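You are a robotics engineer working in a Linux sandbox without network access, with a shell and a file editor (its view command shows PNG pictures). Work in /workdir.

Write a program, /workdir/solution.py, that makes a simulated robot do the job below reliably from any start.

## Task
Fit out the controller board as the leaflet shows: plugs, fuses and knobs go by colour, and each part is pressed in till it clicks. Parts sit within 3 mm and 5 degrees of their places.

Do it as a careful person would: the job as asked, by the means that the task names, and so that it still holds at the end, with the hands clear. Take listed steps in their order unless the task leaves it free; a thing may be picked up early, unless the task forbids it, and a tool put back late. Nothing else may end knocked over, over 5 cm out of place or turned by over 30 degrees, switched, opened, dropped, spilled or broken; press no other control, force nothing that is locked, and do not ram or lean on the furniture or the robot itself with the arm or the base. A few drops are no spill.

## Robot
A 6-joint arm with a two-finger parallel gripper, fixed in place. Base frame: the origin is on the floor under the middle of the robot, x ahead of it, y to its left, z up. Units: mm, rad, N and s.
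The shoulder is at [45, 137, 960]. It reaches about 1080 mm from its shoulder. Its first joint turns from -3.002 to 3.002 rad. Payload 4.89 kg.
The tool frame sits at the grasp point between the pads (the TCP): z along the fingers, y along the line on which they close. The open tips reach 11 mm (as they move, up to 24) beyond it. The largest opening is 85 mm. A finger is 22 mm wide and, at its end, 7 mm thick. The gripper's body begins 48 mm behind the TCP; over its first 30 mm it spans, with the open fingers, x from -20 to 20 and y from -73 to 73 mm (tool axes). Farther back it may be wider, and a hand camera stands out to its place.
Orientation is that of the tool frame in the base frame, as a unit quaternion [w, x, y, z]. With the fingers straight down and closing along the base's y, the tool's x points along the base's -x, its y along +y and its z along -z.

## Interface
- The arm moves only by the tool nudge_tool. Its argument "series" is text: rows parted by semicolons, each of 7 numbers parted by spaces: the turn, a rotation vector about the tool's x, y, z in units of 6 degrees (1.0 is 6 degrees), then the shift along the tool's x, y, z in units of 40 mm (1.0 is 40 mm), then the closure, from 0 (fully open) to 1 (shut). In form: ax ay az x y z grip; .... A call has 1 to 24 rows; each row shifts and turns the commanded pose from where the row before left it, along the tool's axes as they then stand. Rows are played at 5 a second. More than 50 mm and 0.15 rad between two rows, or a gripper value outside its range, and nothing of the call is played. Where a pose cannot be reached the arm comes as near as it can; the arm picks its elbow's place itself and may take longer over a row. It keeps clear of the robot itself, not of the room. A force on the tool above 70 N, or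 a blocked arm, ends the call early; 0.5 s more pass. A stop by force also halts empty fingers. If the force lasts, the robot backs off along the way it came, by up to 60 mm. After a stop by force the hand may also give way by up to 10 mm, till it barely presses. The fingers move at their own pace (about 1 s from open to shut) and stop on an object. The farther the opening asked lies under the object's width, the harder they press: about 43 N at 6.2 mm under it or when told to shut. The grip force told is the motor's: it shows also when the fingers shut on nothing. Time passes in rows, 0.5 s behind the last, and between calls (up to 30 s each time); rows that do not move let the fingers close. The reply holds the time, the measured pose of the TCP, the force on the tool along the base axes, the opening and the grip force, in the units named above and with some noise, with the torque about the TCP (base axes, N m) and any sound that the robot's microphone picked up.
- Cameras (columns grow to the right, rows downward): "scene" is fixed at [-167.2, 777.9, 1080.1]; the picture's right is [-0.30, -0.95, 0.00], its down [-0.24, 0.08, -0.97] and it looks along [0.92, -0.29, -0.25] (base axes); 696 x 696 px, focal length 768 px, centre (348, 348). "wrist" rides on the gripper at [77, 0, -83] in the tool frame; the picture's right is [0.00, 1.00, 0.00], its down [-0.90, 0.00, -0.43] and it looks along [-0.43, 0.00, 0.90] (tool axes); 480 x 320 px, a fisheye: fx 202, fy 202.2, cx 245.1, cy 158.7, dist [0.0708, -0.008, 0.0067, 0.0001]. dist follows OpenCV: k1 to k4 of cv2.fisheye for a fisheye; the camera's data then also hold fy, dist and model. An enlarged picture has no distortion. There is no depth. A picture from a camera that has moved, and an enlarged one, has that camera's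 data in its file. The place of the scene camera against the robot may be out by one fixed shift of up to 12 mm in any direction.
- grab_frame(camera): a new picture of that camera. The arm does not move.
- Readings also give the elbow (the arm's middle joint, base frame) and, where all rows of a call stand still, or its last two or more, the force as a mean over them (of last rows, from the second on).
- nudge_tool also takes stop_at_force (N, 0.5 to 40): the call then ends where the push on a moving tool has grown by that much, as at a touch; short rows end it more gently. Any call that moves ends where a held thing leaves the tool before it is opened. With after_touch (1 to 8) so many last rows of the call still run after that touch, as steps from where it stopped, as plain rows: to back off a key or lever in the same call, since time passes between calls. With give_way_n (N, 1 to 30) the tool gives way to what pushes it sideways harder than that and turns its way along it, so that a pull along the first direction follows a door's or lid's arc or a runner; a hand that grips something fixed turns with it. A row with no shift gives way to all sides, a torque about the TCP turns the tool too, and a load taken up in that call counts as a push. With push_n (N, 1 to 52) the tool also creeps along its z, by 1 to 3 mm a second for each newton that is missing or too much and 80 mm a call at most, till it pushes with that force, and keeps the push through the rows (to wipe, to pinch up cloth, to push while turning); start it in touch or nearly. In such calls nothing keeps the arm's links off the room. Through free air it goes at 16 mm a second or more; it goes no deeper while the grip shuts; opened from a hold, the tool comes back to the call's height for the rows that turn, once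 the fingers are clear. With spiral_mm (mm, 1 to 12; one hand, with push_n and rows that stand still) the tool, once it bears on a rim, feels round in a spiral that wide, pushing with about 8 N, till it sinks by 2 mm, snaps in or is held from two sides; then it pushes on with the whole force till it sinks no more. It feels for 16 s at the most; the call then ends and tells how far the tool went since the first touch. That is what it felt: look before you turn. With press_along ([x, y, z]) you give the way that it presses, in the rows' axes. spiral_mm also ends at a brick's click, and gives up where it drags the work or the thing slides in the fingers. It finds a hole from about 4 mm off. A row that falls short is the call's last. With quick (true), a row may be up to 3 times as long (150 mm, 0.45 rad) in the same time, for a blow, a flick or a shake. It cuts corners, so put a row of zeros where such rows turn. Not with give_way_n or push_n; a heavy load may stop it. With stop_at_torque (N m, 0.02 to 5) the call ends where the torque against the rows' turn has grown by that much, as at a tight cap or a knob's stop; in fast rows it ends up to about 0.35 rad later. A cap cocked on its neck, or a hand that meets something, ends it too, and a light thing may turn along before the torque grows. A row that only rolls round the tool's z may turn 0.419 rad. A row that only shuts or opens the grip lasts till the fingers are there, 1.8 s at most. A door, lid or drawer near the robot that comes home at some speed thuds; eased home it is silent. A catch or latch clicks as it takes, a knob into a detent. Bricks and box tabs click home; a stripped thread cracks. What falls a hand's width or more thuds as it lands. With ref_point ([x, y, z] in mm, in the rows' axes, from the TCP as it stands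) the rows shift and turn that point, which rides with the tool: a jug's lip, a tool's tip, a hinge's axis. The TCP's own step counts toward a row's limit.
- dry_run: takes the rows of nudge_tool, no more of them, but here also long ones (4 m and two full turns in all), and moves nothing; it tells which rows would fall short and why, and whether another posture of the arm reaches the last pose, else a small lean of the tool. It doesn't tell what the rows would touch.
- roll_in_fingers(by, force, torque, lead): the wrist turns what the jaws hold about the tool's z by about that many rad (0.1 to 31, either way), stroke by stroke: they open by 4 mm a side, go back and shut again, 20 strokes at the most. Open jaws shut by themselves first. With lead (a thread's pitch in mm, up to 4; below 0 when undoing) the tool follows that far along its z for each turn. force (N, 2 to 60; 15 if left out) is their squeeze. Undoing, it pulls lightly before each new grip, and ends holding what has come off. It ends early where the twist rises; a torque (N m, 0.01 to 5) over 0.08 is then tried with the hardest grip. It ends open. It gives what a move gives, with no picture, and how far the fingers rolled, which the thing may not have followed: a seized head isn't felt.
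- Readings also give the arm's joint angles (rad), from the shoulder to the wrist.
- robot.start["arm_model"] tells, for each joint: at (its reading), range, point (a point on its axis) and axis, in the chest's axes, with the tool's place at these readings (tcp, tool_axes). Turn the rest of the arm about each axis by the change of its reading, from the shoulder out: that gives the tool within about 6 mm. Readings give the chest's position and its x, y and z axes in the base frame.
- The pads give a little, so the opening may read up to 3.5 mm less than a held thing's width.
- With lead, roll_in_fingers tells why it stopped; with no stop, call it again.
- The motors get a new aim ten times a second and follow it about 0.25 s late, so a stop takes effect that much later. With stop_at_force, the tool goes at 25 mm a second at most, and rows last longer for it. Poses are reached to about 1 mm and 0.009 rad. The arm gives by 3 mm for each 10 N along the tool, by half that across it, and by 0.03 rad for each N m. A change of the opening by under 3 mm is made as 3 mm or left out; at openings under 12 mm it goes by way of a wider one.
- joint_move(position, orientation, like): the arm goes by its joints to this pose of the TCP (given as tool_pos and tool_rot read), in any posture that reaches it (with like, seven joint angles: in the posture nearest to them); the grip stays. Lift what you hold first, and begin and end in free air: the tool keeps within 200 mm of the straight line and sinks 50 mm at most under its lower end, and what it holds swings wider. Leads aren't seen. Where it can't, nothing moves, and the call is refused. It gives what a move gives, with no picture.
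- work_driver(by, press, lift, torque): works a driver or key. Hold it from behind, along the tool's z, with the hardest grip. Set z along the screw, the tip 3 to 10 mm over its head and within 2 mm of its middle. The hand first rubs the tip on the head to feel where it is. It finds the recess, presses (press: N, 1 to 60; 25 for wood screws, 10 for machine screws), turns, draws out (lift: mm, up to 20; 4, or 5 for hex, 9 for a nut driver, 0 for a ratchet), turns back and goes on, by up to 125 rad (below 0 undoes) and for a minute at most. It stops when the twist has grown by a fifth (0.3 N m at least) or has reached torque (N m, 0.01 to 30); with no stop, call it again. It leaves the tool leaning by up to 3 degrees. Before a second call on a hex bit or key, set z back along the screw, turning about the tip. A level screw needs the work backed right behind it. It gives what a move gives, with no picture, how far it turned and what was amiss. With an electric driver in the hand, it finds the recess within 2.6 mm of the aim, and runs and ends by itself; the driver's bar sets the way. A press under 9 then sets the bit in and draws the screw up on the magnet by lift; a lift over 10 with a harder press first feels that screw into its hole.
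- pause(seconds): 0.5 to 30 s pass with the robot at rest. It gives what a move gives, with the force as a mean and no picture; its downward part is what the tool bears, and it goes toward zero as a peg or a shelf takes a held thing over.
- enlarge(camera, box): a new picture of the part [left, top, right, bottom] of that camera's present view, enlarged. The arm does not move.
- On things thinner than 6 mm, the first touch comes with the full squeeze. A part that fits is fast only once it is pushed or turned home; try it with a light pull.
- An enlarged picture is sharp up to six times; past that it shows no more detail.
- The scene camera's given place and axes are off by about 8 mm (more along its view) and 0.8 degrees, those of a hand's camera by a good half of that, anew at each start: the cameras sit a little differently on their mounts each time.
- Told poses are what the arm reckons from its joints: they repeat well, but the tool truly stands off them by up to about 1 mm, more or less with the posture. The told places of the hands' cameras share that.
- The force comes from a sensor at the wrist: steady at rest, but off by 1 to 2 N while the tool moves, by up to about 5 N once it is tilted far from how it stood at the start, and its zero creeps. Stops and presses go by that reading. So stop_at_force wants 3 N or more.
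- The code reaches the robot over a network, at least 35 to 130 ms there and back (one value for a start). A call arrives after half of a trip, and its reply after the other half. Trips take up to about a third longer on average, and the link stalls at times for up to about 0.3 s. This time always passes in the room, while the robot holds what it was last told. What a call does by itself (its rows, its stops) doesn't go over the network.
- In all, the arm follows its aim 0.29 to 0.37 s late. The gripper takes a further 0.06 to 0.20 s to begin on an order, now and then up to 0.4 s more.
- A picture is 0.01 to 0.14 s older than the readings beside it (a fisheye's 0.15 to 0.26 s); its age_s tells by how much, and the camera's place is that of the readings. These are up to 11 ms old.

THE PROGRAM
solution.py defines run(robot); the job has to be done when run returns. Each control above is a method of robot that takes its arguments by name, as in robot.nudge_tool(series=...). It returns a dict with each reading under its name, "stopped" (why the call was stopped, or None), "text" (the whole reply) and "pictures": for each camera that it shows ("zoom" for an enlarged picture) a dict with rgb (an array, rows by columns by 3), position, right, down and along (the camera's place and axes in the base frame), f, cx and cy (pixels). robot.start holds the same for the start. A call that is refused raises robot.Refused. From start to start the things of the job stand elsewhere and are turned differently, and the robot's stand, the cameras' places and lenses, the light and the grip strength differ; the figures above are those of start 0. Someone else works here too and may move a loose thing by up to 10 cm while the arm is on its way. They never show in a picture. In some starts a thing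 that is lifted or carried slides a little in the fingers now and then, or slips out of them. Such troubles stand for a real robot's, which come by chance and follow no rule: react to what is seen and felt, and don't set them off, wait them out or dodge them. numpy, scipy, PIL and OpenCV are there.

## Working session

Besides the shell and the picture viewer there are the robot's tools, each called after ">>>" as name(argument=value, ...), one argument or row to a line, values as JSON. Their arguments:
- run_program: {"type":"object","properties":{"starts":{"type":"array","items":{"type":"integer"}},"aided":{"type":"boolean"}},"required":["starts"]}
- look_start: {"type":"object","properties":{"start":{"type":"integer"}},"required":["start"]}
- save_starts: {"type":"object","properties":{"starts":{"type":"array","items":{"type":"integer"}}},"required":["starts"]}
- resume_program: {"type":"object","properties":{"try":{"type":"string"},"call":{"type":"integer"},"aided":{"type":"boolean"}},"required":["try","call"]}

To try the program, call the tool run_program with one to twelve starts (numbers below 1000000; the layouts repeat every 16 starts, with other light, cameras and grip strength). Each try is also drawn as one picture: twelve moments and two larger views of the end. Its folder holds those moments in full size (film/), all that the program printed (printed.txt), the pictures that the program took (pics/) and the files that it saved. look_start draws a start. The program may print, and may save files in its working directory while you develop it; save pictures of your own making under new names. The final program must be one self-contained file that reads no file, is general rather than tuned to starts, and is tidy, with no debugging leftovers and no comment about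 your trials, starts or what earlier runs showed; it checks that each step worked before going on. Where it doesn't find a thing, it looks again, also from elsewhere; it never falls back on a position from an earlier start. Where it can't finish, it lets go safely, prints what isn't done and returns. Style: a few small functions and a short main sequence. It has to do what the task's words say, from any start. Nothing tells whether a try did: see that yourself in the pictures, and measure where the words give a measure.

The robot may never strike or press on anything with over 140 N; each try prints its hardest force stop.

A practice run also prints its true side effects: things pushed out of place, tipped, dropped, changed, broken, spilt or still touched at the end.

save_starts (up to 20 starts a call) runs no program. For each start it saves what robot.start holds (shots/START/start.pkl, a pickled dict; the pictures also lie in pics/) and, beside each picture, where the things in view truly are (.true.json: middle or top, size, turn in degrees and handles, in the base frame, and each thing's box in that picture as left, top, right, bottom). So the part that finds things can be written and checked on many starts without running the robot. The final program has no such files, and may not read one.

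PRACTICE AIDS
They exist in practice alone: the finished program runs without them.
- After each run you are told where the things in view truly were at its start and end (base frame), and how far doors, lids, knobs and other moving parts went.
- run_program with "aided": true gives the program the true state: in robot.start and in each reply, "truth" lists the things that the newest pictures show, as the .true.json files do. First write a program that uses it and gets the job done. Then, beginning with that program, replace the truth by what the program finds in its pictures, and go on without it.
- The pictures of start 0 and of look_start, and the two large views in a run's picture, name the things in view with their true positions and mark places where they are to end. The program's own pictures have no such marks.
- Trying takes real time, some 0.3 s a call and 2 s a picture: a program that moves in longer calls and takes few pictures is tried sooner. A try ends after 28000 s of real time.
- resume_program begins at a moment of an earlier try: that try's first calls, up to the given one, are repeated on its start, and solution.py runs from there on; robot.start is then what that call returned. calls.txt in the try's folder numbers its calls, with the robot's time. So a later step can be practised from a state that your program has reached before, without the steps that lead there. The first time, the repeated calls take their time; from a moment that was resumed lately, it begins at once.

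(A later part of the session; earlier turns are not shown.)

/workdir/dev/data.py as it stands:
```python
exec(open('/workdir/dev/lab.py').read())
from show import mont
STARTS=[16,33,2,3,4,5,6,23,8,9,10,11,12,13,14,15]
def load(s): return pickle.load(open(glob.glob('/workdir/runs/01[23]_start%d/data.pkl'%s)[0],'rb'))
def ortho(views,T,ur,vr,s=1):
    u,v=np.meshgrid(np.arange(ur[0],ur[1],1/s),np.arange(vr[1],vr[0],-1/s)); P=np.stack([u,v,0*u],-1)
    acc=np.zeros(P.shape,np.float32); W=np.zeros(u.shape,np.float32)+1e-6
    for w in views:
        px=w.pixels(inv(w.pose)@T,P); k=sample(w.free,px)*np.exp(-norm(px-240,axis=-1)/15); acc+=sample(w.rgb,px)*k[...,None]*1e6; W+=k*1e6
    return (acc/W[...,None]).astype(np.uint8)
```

```bash
cd /workdir/dev; cat src/45_survey.py src/50_plan.py
```

```text
# ---------------------------------------------------------------- learning where things are

def green_patches(view):
    """Outlines of the green patches in a picture, the largest first."""
    red, green, blue = cv2.split(view.soft ** 2)
    mask = cv2.morphologyEx(((green > 1.25 * red) & (green > 1.1 * blue) & (green > 0.1)).astype(np.uint8), cv2.MORPH_CLOSE, np.ones((9, 9)))
    outlines = cv2.findContours(mask, cv2.RETR_EXTERNAL, cv2.CHAIN_APPROX_NONE)[0]
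    return [outline[:, 0] for outline in sorted(outlines, key=cv2.contourArea, reverse=True)[:3]]


def find_board(hand, height=772):
    """Sets the work frame roughly, from a look down on the green board. height is a first guess."""
    scene = View(hand.robot.start["pictures"]["scene"])
    spots = [scene.on_level(patch, height).mean(0) for patch in green_patches(scene)]
    for spot in spots + [turn(Z, angle)[:3, 0] * 750 + height * Z for angle in (35, 15, 55, -5)]:
        facing = turn(Z, np.degrees(np.arctan2(spot[1], spot[0])))
        above = shift(*spot) @ facing @ shift(-80, 0, 250) @ DOWN
        if not hand.posture(above)[0] or hand.go(above, rest=3):
            continue
        view = hand.enlarge(spot, 100)
        for patch in green_patches(view):
            middle, sides, angle = cv2.minAreaRect(view.on_level(patch, height)[:, :2].astype(np.float32))
            scale = np.sqrt(214 * 144 / max(np.prod(sides), 1))
            if abs(scale - 1) < 0.25 and abs(max(sides) * scale - 214) < 12:
                eye = view.pose[:3, 3]
                frame = shift(*eye + (np.r_[middle, height] - eye) * scale - PCB * Z) @ turn(Z, angle + 90 * (sides[0] < sides[1]))
                hand.frame = frame @ turn(Z, 180 * (frame[:3, 1] @ facing[:3, 0] < 0))
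                return
    raise Trouble("the board was not found")


def toward(bearing, slant):
    return (turn(Z, bearing) @ turn(Y, slant))[:3, 2]


def calibrate(cell):
    """Finds the board's exact pose and the hand camera's true place on the tool from views all round."""
    sights = ((-60, -90, 50), (60, -90, 0), (60, -20, 50), (-60, 0, 20), (0, 70, 30), (60, 130, 30), (-60, 180, 50), (60, 200, 10))
    views = [cell.look((x, 0, PCB), toward(bearing, slant), 220, 70) for x, bearing, slant in sights]
    cell.cover_fitted(views)

    def board(x):
        return shift(*x[6:9]) @ turn(Z, x[9])

    doubt = np.array([6, 6, 6, 0.01, 0.01, 0.01, 10, 10, 10, 3])
    for slide in (44, 30, 0):
        x, share = fit_edges(BOARD, views, lambda x, view: inv(view.pose @ step(x[:6])) @ board(x), doubt, (8, 8, 6, 4, 3, 3), slide)
        cell.hand.frame, cell.hand.camera_error = cell.hand.frame @ board(x), cell.hand.camera_error @ step(x[:6])
        for view in views:
            view.pose = inv(board(x)) @ view.pose @ step(x[:6])
        note("calibrate", x[:3], x[3:6] * 1000, share, cell.hand.frame[:3, 3])  # dev
    return share > 0.65


def find_leaflet(cell, views):
    def leaflet(x, along):
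        return shift(along + x[0], 119 + x[1], 0) @ turn(Z, x[2]) @ turn(X, -30)

    views = [view for view in views if view.pose[1, 3] > 0]
    fits = [(*fit_edges(LEAFLET, views, lambda x, view: inv(view.pose) @ leaflet(x, along), np.array([4, 3, 1]), (8, 6, 4, 3)), along)
            for along in range(95, 140, 5)]
    x, share, along = max(fits, key=lambda fit: fit[1])
    cell.leaflet = leaflet(x, along)
    note("leaflet", cell.leaflet[:3, 3], x[2], [round(fit[1], 2) for fit in fits])  # dev


def survey(cell):
    """Looks the whole table over, each time from other places, for the loose parts that are not where they were."""
    rows = [[(x, y, 10) for x in np.arange(first, last, 116) + 29 * (cell.surveys % 3)] for y, first, last in
            ((-115, -390, 380), (0, -322, 380), (105, -390, 380), (195, -360, -100))]
    side = toward(130 * cell.surveys, 12 * (cell.surveys > 0))
    cell.surveys += 1
    views = [cell.look(point, side, 260, 85) for i, points in enumerate(rows) for point in points[::(-1) ** i]]
    keep("survey", views)  # dev
    if cell.bare is None:
        cell.bare = views
        find_leaflet(cell, views)
    for view in views:
        view.cover(LEAFLET.solids, cell.leaflet)
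    cell.cover_fitted(views)
    for part in cell.parts:
        if part.pose is not None and not part.done and not still_there(part, views):
            part.pose = None
    find([part for part in cell.parts if part.pose is None], views, [part for part in cell.parts if part.pose is not None], cell.bare)
    cell.map()


def still_there(part, views):
    views = [view for view in views if view.sees(part.middle)]
    note("still", part.name, len(views), len(views) and sharpen(part, views, part.pose)[1], likeness(part, views, part.pose[None], 1)[0])  # dev
    return len(views) > 0 and likeness(part, views, part.pose[None], 1)[0] > 100 and sharpen(part, views, part.pose)[1] > 0.35


def inspect(cell, part):
    """Looks at a part from close by for its exact pose; tells whether it is there."""
    spot = part.middle
    foot = np.degrees(np.arctan2(-part.pose[1, 2], -part.pose[0, 2])) if part.pose[2, 2] < 0.9 else 180
    foot += 35 * part.mishaps
    views = [cell.look(spot, toward(foot + bearing, slant)) for bearing, slant in ((120, 30), (240, 30), (0, 45))]
    score, T, share = locate(part, views, spot)
    note("inspect", part.name, spot.round(), round(max(score, -999)), round(share, 2), T is not None and unstep(inv(part.pose) @ T))  # dev
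    keep("inspect", views, part, T)  # dev
    if score < 150 or share < 0.35:
        part.pose = None
        part.misses.append(spot)
        return False
    part.pose = max(T @ part.looks, key=lambda T: (T * part.pose)[:3, :3].sum())
    return True
# ---------------------------------------------------------------- choosing a grip

WIDER, LOOSER = 7, 5  # how much more than its width the fingers open to take a part, and to leave it
ACROSS, DEEP = np.arange(-24, 25), np.arange(-20, 20)


class Move:
    """A part taken with a grip (the tool's pose in its frame) at one pose and left at another."""

    def __init__(self, cost, part, width, grip, start, goal):
        self.cost, self.part, self.width, self.grip, self.start, self.goal = cost, part, width, grip, start, goal

    @property
    def held(self):
        return moved(inv(self.grip), self.part.rough.points)

    @property
    def fits(self):
        return norm(self.goal[:3, 3] - self.part.seat[:3, 3]) < 5


def face(shape, axis):
    """The width across an axis, and points on what the pads can meet there, with their weights."""
    lowest, rows = (shape.middles - shape.halves)[:, axis].min(), []
    for solid in shape.solids:
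        if (solid.middle - solid.half)[axis] < lowest + 0.4:
            half = solid.half * (np.arange(3) != axis)
            if solid.round:
                half[:2] = np.minimum(half[:2], 2.5)
            points = solid.middle + list(itertools.product(*(spaced(-h, h, 1) for h in half)))
            points[:, axis] = shape.middle[axis]
            rows.append(np.c_[points, np.full(len(points), max(1, 4 / max(1, round(2 * np.sort(half)[1]))))])
    return round(shape.size[axis]), np.concatenate(rows)[:, :3], np.concatenate(rows)[:, 3]


def pad_places(part, frame, width, points, weights):
    """Grips in a given orientation, and the cost of their holding little of the part."""
    across, _, deep = moved(inv(frame), points).T
    areas = weights * np.clip((11 - abs(across - ACROSS[:, None])) / 1.2, 0, 1) @ np.clip((DEEP - deep[:, None]) / 1.2, 0, 1)
    across, deep = np.meshgrid(ACROSS, DEEP, indexing="ij")
    bite = cv2.distanceTransform((areas > 1).astype(np.uint8), cv2.DIST_L2, 5) + np.where(areas > 1, 0, -9)
    fine = (areas > 8) & (bite > 1.5) & (deep - moved(inv(frame), part.rough.points)[:, 2].min() < 36)
    fine &= (areas < 70) | ((across % 2 == 0) & (deep % 2 == 0))
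    grips = frame @ pose(at=np.c_[across[fine], 0 * across[fine], deep[fine] - tip(width)])
    return grips, 2 * np.exp(-areas[fine] / 10) + 5 / areas[fine] + 10 * np.exp(-bite[fine])


def upward(T):
    """The steepest way up that runs along the pads."""
    up = Z - T[:3, 1] * T[2, 1]
    return up / norm(up)


def finger_cost(relief, poses, widths, rises=(0,)):
    """The cost of the fingers coming near things at these poses, and on the way up from them."""
    points = np.concatenate([fingers(width).points + rise * upward(poses[0]) @ poses[0, :3, :3] for width in widths for rise in rises])
    heights = points @ poses[0, 2, :3]
    gaps = relief.gaps(poses, points[heights < heights.min() + 32])
    return np.where(gaps[:, 0] > 0.4, np.exp(-gaps.clip(0) / 0.8) @ (0.8, 0.5, 0.15, 0.02), np.inf)


def posture_cost(cell, poses, width, spare=True):
    """The cost of leaning and rolling the tool; infinite where arm or hand have no room."""
    usable = (poses[..., 2, 2] < -0.35) & (abs(poses[..., 2, 1]) < 0.75)
    if usable.any():
        usable[usable] = cell.room(poses[usable], width + WIDER, spare)
    return np.where(usable, 0.1 * np.arccos(-poses[..., 2, 2].clip(-1, 1)) ** 2 + 0.01 * cell.hand.posture(poses)[1] ** 2, np.inf)


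def moves(cell, part, start, goals, stride, seated):
    """The best move for each orientation of the fingers on the part, from a pose to one of the goals."""
    starts = start[None]
    if part.kind is knob:
        starts = start @ turn(Z, np.degrees(np.arctan2(-start[2, 0], start[2, 1])) + np.arange(0, 360, 30))
    for axis in (0, 2) if part.kind is knob else (0, 1, 2):
        width, points, weights = face(part.shape, axis)
        square = shift(*points.mean(0)) @ (turn(Z, 90), np.eye(4), turn(X, 90))[axis] @ DOWN
        frames = (square @ turn(Y, np.arange(-180, 180, stride))[:, None] @ turn(Z, np.array([0, 180]))).reshape(-1, 4, 4)
        takes, leaves = (posture_cost(cell, poses @ frames[:, None] @ shift(0, 0, -tip(width) - 4), width) for poses in (starts, goals))
        eyes = goals @ frames[:, None] @ (0.6, 0, -0.8, 0)
        leaves += 1.5 * np.maximum(0, 0.6 - eyes[..., 2]) * seated  # the camera sees a socket best from above
        for frame, take, leave in zip(frames, takes, leaves):
            if np.isfinite(take.min() + leave.min()):
                grips, costs = pad_places(part, frame, width, points, weights)
                take = finger_costs(cell, starts, take, grips, (width, width + WIDER), (0, 10))
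                fine = np.isfinite(take.min(0))
                leave = finger_costs(cell, goals, leave, grips[fine], (width, width + LOOSER), (0,))
                costs = (costs + take.min(0))[fine] + leave.min(0) + 0.3 * (axis == 2)
                if np.isfinite(costs).any():
                    best = costs.argmin()
                    yield Move(costs[best], part, width, grips[fine][best], starts[take[:, fine][:, best].argmin()], goals[leave[:, best].argmin()])


def finger_costs(cell, poses, costs, grips, widths, rises):
    """A table of costs, by the part's pose and by grip. Only the four cheapest poses are gone into."""
    table = np.full((len(poses), len(grips)), np.inf)
    for i in np.argsort(costs)[:4]:
        if np.isfinite(costs[i]) and len(grips):
            table[i] = costs[i] + finger_cost(cell.relief, poses[i] @ grips, widths, rises)
    return table


def plan(cell, part, start, goal, stride=5):
    """The best move of a part to a goal that the arm can make, or None."""
    options = moves(cell, part, start, raised(goal, 1) @ part.spins, stride, goal is part.seat)
    for move in sorted(options, key=lambda move: move.cost + RANDOM.uniform(0, 0.25 * part.mishaps))[:20]:
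        ends = np.array([move.start, move.goal]) @ move.grip
        if cell.room(ends, move.width + WIDER).all() and cell.route(*ends, move.width, move.held) is not None:
            return move
    return None


def free_spots(cell, near):
    """Two level places with room round them."""
    grid = np.stack(np.meshgrid(np.arange(-330, 301, 2.0), np.arange(-196, 91, 2.0), 0), -1)[:, :, 0]
    grid[..., 2] = cell.relief.under(grid)[..., 1]
    level = (cv2.morphologyEx(grid[..., 2], cv2.MORPH_GRADIENT, np.ones((3, 3))) < 0.5) & (grid[..., 2] < MAT + 1)
    room = 2 * cv2.distanceTransform(np.pad(level, 1).astype(np.uint8), cv2.DIST_L2, 3)[1:-1, 1:-1]
    grid, worth = grid.reshape(-1, 3), np.minimum(room, 44).ravel()
    worth -= (norm(grid - near, axis=1) + norm(grid - (0, -100, 0), axis=1)) / 60
    first = grid[worth.argmax()]
    return first, grid[np.where(norm(grid - first, axis=1) > 100, worth, -np.inf).argmax()]


def rests(cell, part, near, *more):
    """Poses in which a part can be laid aside: the ways in which it lies firmly, and more."""
    lies = {fuse: [turn(X, 90)], card: [turn(X, 90)], knob: [np.eye(4), turn(X, 90)], transformer: [np.eye(4), turn(X, 90)]}
    lies = lies.get(part.kind, [turn(X, 90), np.eye(4), turn(X, 90) @ turn(Z, 90)])
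    for spot, lie, yaw in itertools.product(free_spots(cell, near), [*lies, *more], (0, -60, 60, -120, 120, 180)):
        T = turn(Z, yaw) @ lie @ shift(*-part.shape.middle)
        yield shift(*spot - moved(T, part.rough.points)[:, 2].min() * Z) @ T


def next_move(cell, part):
    """The move to a part's seat; or, where that is awkward, to a place from which it is easier; or None."""
    fair = 1.9 if part.kind is fuse else 1.0
    cell.map(part)
    best = plan(cell, part, part.pose, part.seat)
    cost = best.cost if best else 20
    for rest in itertools.takewhile(lambda _: cost > fair, rests(cell, part, part.middle)):
        first = plan(cell, part, part.pose, rest, 15)
        if first and first.cost < cost:
            second = plan(cell, part, rest, part.seat)
            both = max(first.cost, second.cost if second else 10) + 0.2
            if both < cost:
                best, cost = first, both
    return best


def open_goals(cell, move, goals):
    """Those of the goals at which a held part can be left, the easiest first."""
    poses = goals @ move.grip
    costs = posture_cost(cell, poses, move.width, False)
    for i in np.flatnonzero(np.isfinite(costs)):
        costs[i] += finger_cost(cell.relief, raised(poses[i], 2)[None], (move.width, move.width + LOOSER))[0]
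    return goals[np.argsort(costs)[:np.isfinite(costs).sum()]]


def shoves(cell, part):
    """Ways to push a part into more room with the shut fingertips, the best first: the tool's first pose and its travel."""
    points, tips = moved(part.pose, part.rough.points), fingers(0).points
    ring = np.array([part.middle + turn(Z, angle)[:3, 0] * radius for angle in range(0, 360, 10) for radius in (12, 18, 24, 30)])
    found = []
    for angle, length in itertools.product(range(0, 360, 15), (12, 24, 36)):
        heading = shift(*part.middle) @ turn(Z, angle)
        way = pose(at=np.outer(np.arange(0, length + 1, 2), heading[:3, 0]))
        gaps, end = cell.relief.gaps(way, points)[:, 0], part.middle + way[-1, :3, 3]
        if gaps.min() < min(gaps[0], 0) - 1.5 or not (end[0] < 350 and -175 < end[1]):
            continue
        crowding = (cell.relief.under(moved(way[-1], ring))[:, 0] - points[:, 2].min() - 1).clip(0, 3).mean()
        for roll, aside in itertools.product((0, 90, 180, 270), (-10, -5, 0, 5, 10)):
            T = heading @ shift(0, aside, 0) @ turn(Z, roll) @ DOWN
            back, front = moved(inv(heading), points), moved(inv(heading) @ T, tips[tips[:, 2] > tip(0) - 15])
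            back = back[abs(back[:, 1] - aside) < np.ptp(front[:, 1]) / 2]
            if len(back):
                T = shift(*heading[:3, 0] * (back[:, 0].min() - front[:, 0].max() - 2)) @ T
                T = raised(T, 0.7 - cell.relief.gaps(way @ T, tips)[:, 1].min())
                bite = part.middle[2] + back[:, 2].max() - T[2, 3] + tip(0)
                if bite > 1.5 and cell.room(way[[0, -1]] @ T, 0).all():
                    found.append((crowding + 2 / bite + 0.02 * abs(aside) + RANDOM.uniform(0, 0.1 * part.mishaps), T, way[-1]))
    return [entry[1:] for entry in sorted(found, key=lambda entry: entry[0])]
```

```bash
cd /workdir/dev; cat src/60_act.py src/90_run.py lab.py xbase.py kv.py rp.py
```

```text
# ---------------------------------------------------------------- taking, fitting and leaving

HOVER = 17
SLIDES = step(np.array([(x, 0, z, 0, angle, 0) for x in np.arange(-12, 13, 2) for z in np.arange(-12, 15, 2)
                        for angle in np.arange(-0.6, 0.61, 0.15)]))


def take(cell, move):
    """Grips a part and lifts it."""
    hand, part = cell.hand, move.part
    hand.open_to(move.width + WIDER)
    up = upward(move.start @ move.grip)
    cell.travel([shift(*28 * up) @ move.start @ move.grip])
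    view = cell.picture(part.middle, 45)
    seen, share = sharpen(part, [view], move.start, (0.7, 0.7, 0.7, 0.02, 0.02, 0.02))
    note("before", round(share, 2), moved(seen, part.shape.middle) - part.middle)  # dev
    keep("before", [view], part, seen)  # dev
    if share < 0.3:
        raise Trouble("the part has moved")
    goal = seen @ move.grip
    hand.go(shift(*12 * up) @ goal, stride=5, stop_at_force=6) or hand.go(raised(goal, -0.5), stride=2.5, stop_at_force=5)
    if norm(hand.pose[:3, 3] - goal[:3, 3]) > 2.5:
        raise Trouble("something is in the fingers' way")
    hand.open_to(0)
    note("gripped", hand.width, unstep(inv(goal) @ hand.pose))  # dev
    if not -3.5 < hand.width - move.width < 1.5:
        raise Trouble("the grip missed")
    move.grip = move.grip @ step(unstep(inv(goal) @ hand.pose) * (1, 0, 1, 0, 1, 0))
    cell.move, part.pose = move, None
    stopped = hand.go(shift(*16 * up) @ hand.pose, stride=6, rest=0)
    if stopped:
        raise Trouble(stopped)


def see_grip(cell):
    """Corrects the grip by a picture of the held part. Gives the picture, and how far the part has slid."""
    hand, move = cell.hand, cell.move
    part, expected = move.part, hand.pose @ inv(move.grip)
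    middle = moved(expected, part.shape.middle)
    view = cell.picture(middle - 8 * Z, 55)
    pivot = pose(hand.pose[:3, :3], middle)
    slid = pivot @ SLIDES @ inv(pivot) @ expected
    scores = likeness(part, [view], slid, 1) - 8 * norm(SLIDES[:, :3, 3], axis=1)
    across = abs(move.grip[:3, 1]).round()
    doubt = np.where(np.r_[1 - across, across], (1, 1, 1, 0.05, 0.05, 0.05), (0.7, 0.7, 0.7, 0.02, 0.02, 0.02))
    fits = [sharpen(part, [view], T, doubt) for T in (expected, *slid[np.argsort(-scores)[:4]])]
    seen, share = max(fits, key=lambda fit: fit[1] + 0.1 * (fit is fits[0]))
    note("in hand", [round(float(fit[1]), 2) for fit in fits], unstep(inv(expected) @ seen) * (1, 1, 1, 57, 57, 57))  # dev
    keep("hand", [view], part, seen)  # dev
    if share < 0.35 or not -3.5 < hand.width - move.width < 1.5:
        raise Trouble("the part does not sit in the fingers as it should")
    move.grip = inv(seen) @ hand.pose
    view.cover(part.shape.solids, seen)
    return view, norm(moved(seen, part.rough.points) - moved(expected, part.rough.points), axis=1).max()


def see_seat(cell, view):
    """Where the board round the held part's seat shows against where it was thought to be; the frame follows half way."""
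    cell.cover_fitted([view])
    near = BOARD.with_edges(norm(BOARD.points - cell.move.part.seat[:3, 3], axis=1) < 48)
    x, share = fit_edges(near, [view], lambda x, view: inv(view.pose) @ shift(*x), np.array([1.2, 1.2, 0.4]), slide=20)
    note("board", round(share, 2), x)  # dev
    keep("board", [view], None, shift(*x))  # dev
    if share < 0.35:
        cell.astray = True
        raise Trouble("the board is not where it was")
    cell.hand.frame = cell.hand.frame @ shift(*x[:2] / 2, 0)
    return shift(*x[:2] / 2, x[2])


def hover(cell, goals):
    """Brings the held part over the first of the goals that the arm can get to."""
    move = cell.move
    move.goal = goals[cell.travel(raised(goal, HOVER) @ move.grip for goal in goals)]


def press_in(cell, seat, force):
    """Lowers the held part until it bears, and presses it if it has found its way in; tells whether it clicked home."""
    hand, move = cell.hand, cell.move
    goal, clicks = seat @ move.grip, hand.clicks
    hand.follow([*hand.way(hand.pose, raised(goal, 13), stride=2), *hand.way(raised(goal, 13), raised(goal, -3), stride=1.2)], stop_at_force=4)
    note("touch", hand.pose[:3, 3] - goal[:3, 3])  # dev
    if hand.pose[2, 3] - goal[2, 3] < move.part.entry and hand.width > 3:
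        hand.go(raised(hand.pose, goal[2, 3] - hand.pose[2, 3] - 0.55 * force), stride=1.6, stop_at_force=force)
        note("pressed", hand.pose[:3, 3] - goal[:3, 3], hand.clicks - clicks)  # dev
    return hand.clicks > clicks and hand.pose[2, 3] - goal[2, 3] < 6


def insert(cell):
    """Fits the held part into its socket, trying again a little to each side where it does not go in."""
    hand, move = cell.hand, cell.move
    part = move.part
    hover(cell, [move.goal])
    for attempt, aside in enumerate(((0, 0), (0, 0), (1.4, 0), (-1.4, 0), (0, 1.4), (0, -1.4))):
        view, slid = see_grip(cell)
        if slid > 3:
            hover(cell, open_goals(cell, move, raised(part.seat, 1) @ part.spins))
            view, slid = see_grip(cell)
        seat = see_seat(cell, view) @ raised(move.goal, -1)
        sight = view.pose[:2, 3] - seat[:2, 3]
        offset = turn(Z, np.degrees(np.arctan2(sight[1], sight[0])))[:3, :2] @ aside
        if press_in(cell, shift(*offset) @ seat, min(part.force + 3 * attempt, 40)):
            part.pose, part.done = part.seat, True
            return let_go(cell)
        if hand.go(raised(seat, HOVER + 1) @ move.grip, stride=5) or hand.width < 3:
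            raise Trouble("the part was lost over its socket")
        if part.kind is transformer:  # its pins cannot be seen from above, and fit only one way round
            move.grip = turn(Z, 90) @ move.grip
            hover(cell, open_goals(cell, move, raised(part.seat, 1) @ part.spins))
    raise Trouble("the part does not go in")


def set_down(cell, goals):
    """Leaves the held part on the table."""
    hand, move = cell.hand, cell.move
    hover(cell, goals)
    hand.go(raised(move.goal, 5) @ move.grip, stride=3, stop_at_force=4) or hand.go(raised(move.goal, -4) @ move.grip, stride=1.5, stop_at_force=3)
    move.part.pose = hand.pose @ inv(move.grip)
    let_go(cell)


def shove(cell, part):
    """Pushes a part to where the fingers have more room round it."""
    hand, options = cell.hand, shoves(cell, part)[:20]
    hand.open_to(0)
    start, travel = options[cell.travel(raised(T, 35) for T, _ in options)]
    note("shove", start[:3, 3], travel[:3, 3])  # dev
    if not hand.go(start, stride=2.5, stop_at_force=4):
        hand.go(travel @ start, stride=2.5, stop_at_force=5)
        part.pose = shift(*(hand.pose - start)[:2, 3], 0) @ part.pose
    let_go(cell)


def let_go(cell):
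    """Opens the fingers a little and draws them out upward."""
    hand = cell.hand
    if cell.move or hand.closure == 1 and hand.width > 1:
        hand.open_to(max(hand.width, cell.move.width if cell.move else 0) + LOOSER)
    cell.move = None
    lowest = moved(hand.pose, fingers(round(hand.width)).points)[:, 2].min()
    if lowest < CARRY:
        hand.go(shift(*min(CARRY - lowest, 30) * upward(hand.pose)) @ hand.pose, stride=8, rest=0)
    cell.map()


def recover(cell):
    """Frees the hand after trouble: a part that it still holds is laid aside."""
    move = cell.move
    if move and cell.hand.width > 3:
        places = rests(cell, move.part, cell.hand.pose[:3, 3], pose(move.start[:3, :3]))
        goals = np.concatenate([raised(place, 1) @ move.part.looks for place in places])
        try:
            return set_down(cell, [*open_goals(cell, move, goals)[:12], move.start])
        except Trouble as trouble:
            note("TROUBLE aside", trouble)  # dev
            cell.hand.go(raised(cell.hand.pose, -100), stride=4, stop_at_force=4)
    let_go(cell)
# ---------------------------------------------------------------- the job

def advance(cell, part):
    """Takes the next step with a part: finds it, fits it, or makes that easier."""
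    if cell.astray:
        orient(cell)
    if part.pose is None or not inspect(cell, part):
        return survey(cell)
    move = next_move(cell, part)
    note("move", part.name, move and (round(move.cost, 2), move.fits, move.width, move.goal[:3, 3].round(), [round(np.degrees(np.arccos(-(T @ move.grip)[2, 2]))) for T in (move.start, move.goal)], round((move.goal @ move.grip)[2, 0], 1)))  # dev
    if move is None or move.cost > 2.3 and part.mishaps % 2:
        part.mishaps += 1
        return shove(cell, part)
    take(cell, move)
    if move.fits:
        insert(cell)
    else:
        set_down(cell, [move.goal])


def fit(cell, part):
    for _ in range(14):
        try:
            advance(cell, part)
        except Trouble as trouble:
            note("TROUBLE", part.name, trouble)  # dev
            part.mishaps += 1
            recover(cell)
        if part.done:
            return


def orient(cell):
    find_board(cell.hand)
    cell.astray = not (calibrate(cell) or calibrate(cell))


def run(robot):
    cell = Cell(robot)
    CELL.append(cell)  # dev
    for part in cell.parts:
        fit(cell, part)
    print("Not done:", [part.name for part in cell.parts if not part.done])
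    print(cell.hand.reading["time_s"], time.process_time(), [part.mishaps for part in cell.parts], cell.surveys)  # dev
import sys,pickle,time,glob,os,json
sys.path.insert(0,'/workdir/dev')
for _f in sorted(glob.glob('/workdir/dev/src/*.py')): exec(compile(open(_f).read(),_f,'exec'))
np.set_printoptions(precision=2,suppress=True,linewidth=150)
def say(h,msg=''):
    r=h.reading; extra={k:v for k,v in r.items() if k in('heard',) or k.startswith('out of')}
    print(f"{r['time_s']:.1f} {msg} p={h.pose[:3,3]} F={inv(h.frame)[:3,:3]@r['wrist_force']} w={h.width} g={r['finger_force']} {(r['stopped'] or '')[:50]} {extra or ''}")
def pack(v): return dict(pose=v.pose,f=v.f,centre=v.centre,png=cv2.imencode('.png',v.rgb)[1],free=cv2.imencode('.png',v.free.astype(np.uint8))[1],tag=getattr(v,'tag',None))
def unpack(d):
    T=d['pose']; v=View(dict(right=T[:3,0],down=T[:3,1],along=T[:3,2],position=T[:3,3],f=d['f'],cx=d['centre'][0]+.5,cy=d['centre'][1]+.5,rgb=cv2.imdecode(d['png'],1)))
    v.free=cv2.imdecode(d['free'],0); v.tag=d['tag']; return v
def draw(v,shape,T,crop=None,size=None,im=None,col=(255,0,255)):
    C=inv(v.pose)@T; P,D=shape.outline(inv(C)[:3,3]); im=v.rgb.copy() if im is None else im; uv=v.pixels(C,P)
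    if crop:
        c=v.pixels(C,shape.middle); k=size/(2*crop); A=np.array([[k,0,size/2-k*c[0]],[0,k,size/2-k*c[1]]]); im=cv2.warpAffine(im,A,(size,size),flags=cv2.INTER_CUBIC); uv=uv*k+A[:,2]
    for p in np.clip(uv,-1e4,1e4): cv2.circle(im,tuple(int(q) for q in np.round(p*16)),10,col,-1,cv2.LINE_AA,4)
    return im
def truth(s): return json.load(open('/workdir/shots/%d/pics/000_scene.true.json'%(s%16)))['things']
CELL=[]; LOG=[None]; KEPT=[0]
def _log(*a):
    if not CELL: return
    if LOG[0] is None: LOG[0]=open('log.txt','w')
    print('%6.1f'%CELL[0].hand.reading['time_s'],*a,file=LOG[0],flush=True)
def note(*a): _log(*a)
def trace(h,n,options):
    r=h.reading; _log('      .',n,{k:v for k,v in options.items() if k!='press_along'} or '',h.pose[:3,3],'F',inv(h.frame)[:3,:3]@r['wrist_force'],'w',h.width,(r['stopped'] or '')[:70],{k:v for k,v in r.items() if k=='heard' or k.startswith('out of')} or '')
def keep(tag,views,part=None,T=None):
    if not CELL: return
    KEPT[0]+=1; c=CELL[0]; _log('      keep',KEPT[0],tag)
    pickle.dump(dict(tag=tag,views=[pack(v) for v in views],part=part and c.parts.index(part),T=T,hand=c.hand.pose,frame=c.hand.frame,leaflet=c.leaflet,poses=[p.pose for p in c.parts],done=[p.done for p in c.parts]),open('k%03d.pkl'%KEPT[0],'wb'))
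exec(open('/workdir/dev/lab.py').read())
IDX=[0,1,2,3,5,6,7,10,11,12,4,8,9,13,14,15]
C={**pickle.load(open('/workdir/dev/close0.pkl','rb')),**pickle.load(open('/workdir/dev/close1.pkl','rb'))}
STARTS=[16,33,2,3,4,5,6,23,8,9,10,11,12,13,14,15]
def begin(robot):
    s=int(os.getcwd().split('start')[-1]); cell=Cell(robot); CELL.append(cell)
    orient(cell)
    for i in range(16): cell.parts[IDX[i]].pose=C[STARTS[s%16],i][0]
    cell.map(); return cell,s
exec(open('data.py').read())
K=kit(); run=glob.glob('/workdir/runs/'+sys.argv[1])[0]; ims=[];lab=[]
size=int(os.environ.get('S',380)); crop=int(os.environ.get('C',190))
for n in sys.argv[2:]:
    k=pickle.load(open(run+'/k%03d.pkl'%int(n.rstrip('r')),'rb'))
    for d in k['views']:
        v=unpack(d); v.rgb=(np.sqrt(v.rgb/255.)*255).astype(np.uint8)
        if k['T'] is None or n.endswith('r'): ims.append(cv2.resize(v.rgb,(size,size),interpolation=cv2.INTER_AREA))
        elif k['part'] is None: ims.append(cv2.resize(draw(v,BOARD,k['T']),(size,size),interpolation=cv2.INTER_AREA))
        else: ims.append(draw(v,K[k['part']].shape,k['T'],crop,size))
        lab.append(n+' '+k['tag'])
mont(ims,min(len(ims),1520//size),labels=lab)
exec(open('data.py').read())
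class Fake:
    def __init__(s,n): s.start=pickle.load(open('/workdir/shots/%d/start.pkl'%(n%16),'rb'))
def state(run,n):
    d=glob.glob('/workdir/runs/'+run)[0]; k=pickle.load(open(d+'/k%03d.pkl'%n,'rb')); cell=Cell(Fake(int(d.split('start')[1])))
    cell.hand.frame=k['frame']; cell.leaflet=k['leaflet']
    for p,T,dn in zip(cell.parts,k['poses'],k['done']): p.pose,p.done=T,dn
    return cell,(cell.parts[k['part']] if k['part'] is not None else None),k
def overlap(m):
    ax=abs(m.grip[:3,1]).argmax(); w,P,W=face(m.part.shape,ax); Q=moved(inv(m.grip),P); ins=np.minimum(11-abs(Q[:,0]),tip(w)-Q[:,2])
    return 'xyz'[ax],[int(W[ins>t].sum()) for t in (0,1,2,3)]
if __name__=='__main__':
  for run,n in (('017_start16',21),('017_start3',20),('017_start4',23),('017_start5',32)):
    cell,p,k=state(run,n); m=next_move(cell,p); a=m.start@m.grip
    print(run,p.name,round(m.cost,2),m.fits,a[:3,3],a[:3,2],a[:3,1],overlap(m),'low',moved(a,fingers(m.width).points)[:,2].min(),p.pose[2,:3],p.middle)
```

```bash
cd /workdir/runs; ls -d 019*; for s in 200 201 202 203 204 205 206 207; do echo == $s; grep -E "TROUBLE" 019_start$s/log.txt | cut -c8- | uniq -c | head -12; done
```

```text
019_start200
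019_start201
019_start202
019_start203
019_start204
019_start205
019_start206
019_start207
== 200
      1 TROUBLE copper transformer stopped in row 6: the held thing left the tool; the commanded pose is now the measured one
      1 TROUBLE white relay the part has moved
      7 TROUBLE purple card the part does not go in
      1 TROUBLE aside there is no way there
      2 TROUBLE purple card something is in the fingers' way
      1 TROUBLE purple card there is no way there
      1 TROUBLE purple card the part does not go in
      1 TROUBLE aside stopped in row 18: the force on the tool passed its limit at 80 N (the readings are from after the stop); the commanded pose is now the measured one
      1 TROUBLE red fuse the part was lost over its socket
      1 TROUBLE yellow fuse the part does not sit in the fingers as it should
      1 TROUBLE yellow fuse stopped in row 21: the held thing left the tool; the commanded pose is now the measured one
== 201
      1 TROUBLE purple card the part does not go in
      1 TROUBLE aside there is no way there
      3 TROUBLE purple card the part does not go in
      1 TROUBLE blue fuse stopped in row 10: the held thing left the tool; the commanded pose is now the measured one
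== 202
      1 TROUBLE copper transformer stopped in row 6: the held thing left the tool; the commanded pose is now the measured one
      1 TROUBLE copper transformer the part does not go in
      1 TROUBLE purple card the part does not go in
      1 TROUBLE red fuse stopped in row 7: the held thing left the tool; the commanded pose is now the measured one
      1 TROUBLE yellow fuse there is no way there
      4 TROUBLE yellow fuse the part does not go in
== 203
      1 TROUBLE grey plug stopped in row 9: the held thing left the tool; the commanded pose is now the measured one
      1 TROUBLE grey plug stopped in row 8: the held thing left the tool; the commanded pose is now the measured one
      1 TROUBLE white relay stopped in row 24: the held thing left the tool; the commanded pose is now the measured one
      1 TROUBLE white relay stopped in row 21: the held thing left the tool; the commanded pose is now the measured one
      1 TROUBLE blue fuse the board is not where it was
     11 TROUBLE blue fuse the board was not found
     14 TROUBLE yellow fuse the board was not found
     14 TROUBLE red knob the board was not found
     14 TROUBLE white knob the board was not found
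     14 TROUBLE blue knob the board was not found
== 204
      2 TROUBLE copper transformer the part does not go in
      2 TROUBLE red fuse the part does not go in
      1 TROUBLE red fuse the board is not where it was
      5 TROUBLE red fuse the board was not found
     14 TROUBLE blue fuse the board was not found
     14 TROUBLE yellow fuse the board was not found
     14 TROUBLE red knob the board was not found
     14 TROUBLE white knob the board was not found
     14 TROUBLE blue knob the board was not found
== 205
      1 TROUBLE white relay stopped in row 17: the held thing left the tool; the commanded pose is now the measured one
      1 TROUBLE white relay the part does not go in
      1 TROUBLE red fuse the part does not go in
      1 TROUBLE red fuse the board is not where it was
     11 TROUBLE red fuse the board was not found
     14 TROUBLE blue fuse the board was not found
     14 TROUBLE yellow fuse the board was not found
     14 TROUBLE red knob the board was not found
     14 TROUBLE white knob the board was not found
     14 TROUBLE blue knob the board was not found
== 206
      1 TROUBLE white relay stopped in row 8: the held thing left the tool; the commanded pose is now the measured one
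      1 TROUBLE purple card the board is not where it was
      1 TROUBLE aside there is no way there
     27 TROUBLE purple card the board was not found
     14 TROUBLE red fuse the board was not found
     14 TROUBLE blue fuse the board was not found
     14 TROUBLE yellow fuse the board was not found
     14 TROUBLE red knob the board was not found
     14 TROUBLE white knob the board was not found
     14 TROUBLE blue knob the board was not found
== 207
      1 TROUBLE purple card the part does not go in
      2 TROUBLE blue fuse the part does not go in
      1 TROUBLE aside there is no way there
      2 TROUBLE blue fuse the part does not go in
      1 TROUBLE aside there is no way there
      1 TROUBLE yellow fuse the board is not where it was
     12 TROUBLE yellow fuse the board was not found
     14 TROUBLE red knob the board was not found
     14 TROUBLE white knob the board was not found
     14 TROUBLE blue knob the board was not found
```

```bash
cd /workdir/runs; grep -n -E "move purple" 019_start201/log.txt | head; awk '/move purple/{c++} c>=1' 019_start201/log.txt | head -75 | cut -c1-190
```

```text
459: 882.8 move purple card (np.float64(0.77), np.True_, 42, array([80., 24., 24.]), [30, 60], np.float64(0.9))
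573:1061.4 move purple card (np.float64(0.45), np.False_, 42, array([  18., -131.,    8.]), [16, 45], np.float64(0.7))
596:1108.0 move purple card (np.float64(0.28), np.False_, 42, array([  16., -131.,    8.]), [0, 0], np.float64(0.0))
619:1156.5 move purple card (np.float64(0.85), np.True_, 42, array([80., 24., 24.]), [40, 50], np.float64(0.8))
706:1280.3 move purple card (np.float64(0.72), np.True_, 42, array([80., 24., 24.]), [45, 45], np.float64(0.7))
792:1401.9 move purple card (np.float64(0.76), np.True_, 42, array([80., 24., 24.]), [35, 55], np.float64(0.8))
820:1450.6 move purple card (np.float64(0.51), np.True_, 42, array([ 80., -12.,  24.]), [23, 60], np.float64(0.9))
904:1571.9 move purple card (np.float64(0.66), np.True_, 42, array([ 80., -12.,  24.]), [35, 55], np.float64(0.8))
 882.8 move purple card (np.float64(0.77), np.True_, 42, array([80., 24., 24.]), [30, 60], np.float64(0.9))
 886.1       . 1  [237.61 -58.7   88.16] F [ 0.14 -0.57  0.9 ] w 49.1  
 891.6       . 31  [193.98 -55.95  94.96] F [-0.71 -0.14  0.2 ] w 49.1  
 893.8       . 31  [188.96 -55.88  60.46] F [-1.06 -0.07  1.  ] w 49.1  
 893.8 before 0.79 [-0.2  -0.02  0.08]
 893.8       keep 53 before
 895.9       . 6 {'stop_at_force': 6} [189.46 -55.95  43.66] F [-0.85  0.14  1.3 ] w 49.1  
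 898.1       . 7 {'stop_at_force': 5} [188.75 -55.67  31.96] F [-0.64  0.21  1.1 ] w 49.1  
 900.1       . 1  [188.68 -56.59  32.16] F [-0.78 -0.35  1.  ] w 42.1  
 900.1 gripped 42.1 [-0.25 -0.53  0.42  0.   -0.    0.  ]
 901.4       . 3  [188.47 -55.95  47.96] F [-0.64 -0.07 -0.2 ] w 42.1  
 906.6       . 22  [80.05  4.06 76.76] F [-1.27  0.28  2.1 ] w 42.1  
 906.6 in hand [0.88, 0.97, 0.98, 0.99, 0.98] [ -0.   -20.88  -1.84 -27.64  -0.22  -0.88]
 906.6       keep 54 hand
 909.5       . 9  [80.33  6.04 93.76] F [-0.07  0.78  1.6 ] w 42.1  
 909.5 in hand [1.0, 1.0, 0.99, 1.0, 1.0] [ 0.    0.03 -0.05 -0.2  -0.   -0.09]
 909.5       keep 55 hand
 909.5 board 0.45 [ 0.03 -2.62  0.02]
 909.5       keep 56 board
 914.4       . 19 {'stop_at_force': 4} [80.74  5.22 72.66] F [-1.06  0.64  1.1 ] w 42.1  
 914.4 touch [ 0.43  0.33 -3.11]
 916.9       . 9 {'stop_at_force': 24} [80.6   4.66 63.36] F [-0.99  0.71  2.7 ] w 42.1  
 916.9 pressed [  0.28  -0.24 -12.41] 0
 919.5       . 9  [80.81  5.3  92.96] F [-0.99  0.42  0.2 ] w 42.1  
 919.5 in hand [1.0, 1.0, 0.99, 1.0, 0.54] [ 0.   -0.   -0.06  0.02 -0.    0.05]
 919.5       keep 57 hand
 919.5 board 0.48 [-0.07 -1.36  0.04]
 919.5       keep 58 board
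 924.3       . 19 {'stop_at_force': 4} [79.86  5.55 72.16] F [-0.78  0.78  1.1 ] w 42.1  
 924.3 touch [-0.39  0.04 -3.68]
 926.9       . 9 {'stop_at_force': 27} [80.21  5.76 63.46] F [-0.92  0.07  4.7 ] w 42.1  
 926.9 pressed [ -0.04   0.25 -12.38] 0
 929.4       . 9  [80.07  5.62 91.36] F [-0.71  1.13  0.8 ] w 42.1  
 929.4 in hand [1.0, 1.0, 0.99, 1.0, 0.49] [ 0.    0.12 -0.05 -0.1  -0.   -0.09]
 929.4       keep 59 hand
 929.4 board 0.55 [ 0.07 -0.95 -0.01]
 929.4       keep 60 board
 934.1       . 18 {'stop_at_force': 4} [78.76  6.38 72.26] F [-0.5   0.21  1.2 ] w 42.1  
 934.1 touch [-0.21  0.73 -3.61]
 937.0       . 11 {'stop_at_force': 30} [78.83  5.46 63.26] F [-0.85 -0.14  7.4 ] w 42.1  
 937.0 pressed [ -0.14  -0.19 -12.61] 0
 939.6       . 9  [80.1   6.17 90.26] F [-0.78  0.64  0.2 ] w 42.1  
 939.6 in hand [1.0, 0.55, 1.0, 1.0, 0.54] [ 0.   -0.17 -0.06  0.07 -0.   -0.04]
 939.6       keep 61 hand
 939.6 board 0.57 [-0.11 -0.3  -0.  ]
 939.6       keep 62 board
 944.2       . 18 {'stop_at_force': 4} [81.29  6.46 72.76] F [-0.57  0.71  1.2 ] w 42.1  
 944.2 touch [-0.35  0.2  -3.16]
 947.4       . 12 {'stop_at_force': 33} [81.57  6.88 63.16] F [-0.85  0.28 10.1 ] w 42.1  
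 947.4 pressed [ -0.07   0.62 -12.76] 0
 949.9       . 9  [80.65  5.96 88.86] F [-0.99  0.71  0.5 ] w 42.1  
 949.9 in hand [0.99, 0.99, 1.0, 1.0, 0.83] [ 0.    0.   -0.05 -0.09 -0.    0.12]
 949.9       keep 63 hand
 949.9 board 0.61 [ 0.08 -0.21  0.  ]
 949.9       keep 64 board
 954.4       . 17 {'stop_at_force': 4} [80.33  4.65 72.46] F [-0.85  0.42  1.1 ] w 42.1  
 954.4 touch [-0.12 -0.1  -3.54]
 957.7       . 13 {'stop_at_force': 36} [80.76  6.07 62.06] F [-0.92  2.19 12.3 ] w 42.1  
 957.7 pressed [  0.31   1.31 -13.94] 0
 960.3       . 9  [79.55  4.72 87.76] F [-0.57  0.71  0.5 ] w 42.1  
 960.3 in hand [1.0, 1.0, 1.0, 1.0, 1.0] [ 0.   -0.53 -0.07 -0.18 -0.    0.02]
 960.3       keep 65 hand
 960.3 board 0.45 [ 0.19 -2.09  0.02]
 960.3       keep 66 board
 964.8       . 17 {'stop_at_force': 4} [79.39  6.41 73.26] F [-0.92  0.78  0.9 ] w 42.1  
 964.8 touch [-0.84  0.16 -2.88]
 968.3       . 14 {'stop_at_force': 39} [79.88  7.89 60.86] F [-0.78  3.46 12.9 ] w 42.1  
 968.3 pressed [ -0.35   1.64 -15.28] 0
 970.9       . 9  [80.73  3.08 87.46] F [-0.85  0.42  0.2 ] w 42.1  
 970.9 TROUBLE purple card the part does not go in
 970.9 TROUBLE aside there is no way there
 973.4       . 28 {'stop_at_force': 4} [80.73  3.37 60.96] F [-0.78  0.07  1.8 ] w 42.1 stopped in row 9: the force on the tool changed by as much as was aske 
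 974.5       . 1  [80.73  3.37 60.96] F [-1.13  0.42  1.7 ] w 46.7  
 976.1       . 4  [80.8   3.29 90.46] F [-0.71  0.28  0.8 ] w 46.7  
 977.8       . 1  [80.87  3.22 90.36] F [-0.71  0.42  0.7 ] w 85.3  
```

```bash
cd /workdir/dev; export OMP_NUM_THREADS=1 OPENBLAS_NUM_THREADS=1; S=500 C=260 python3 kv.py 019_start201 53 54 54r 55 56 65
```

```text
(no output)
```

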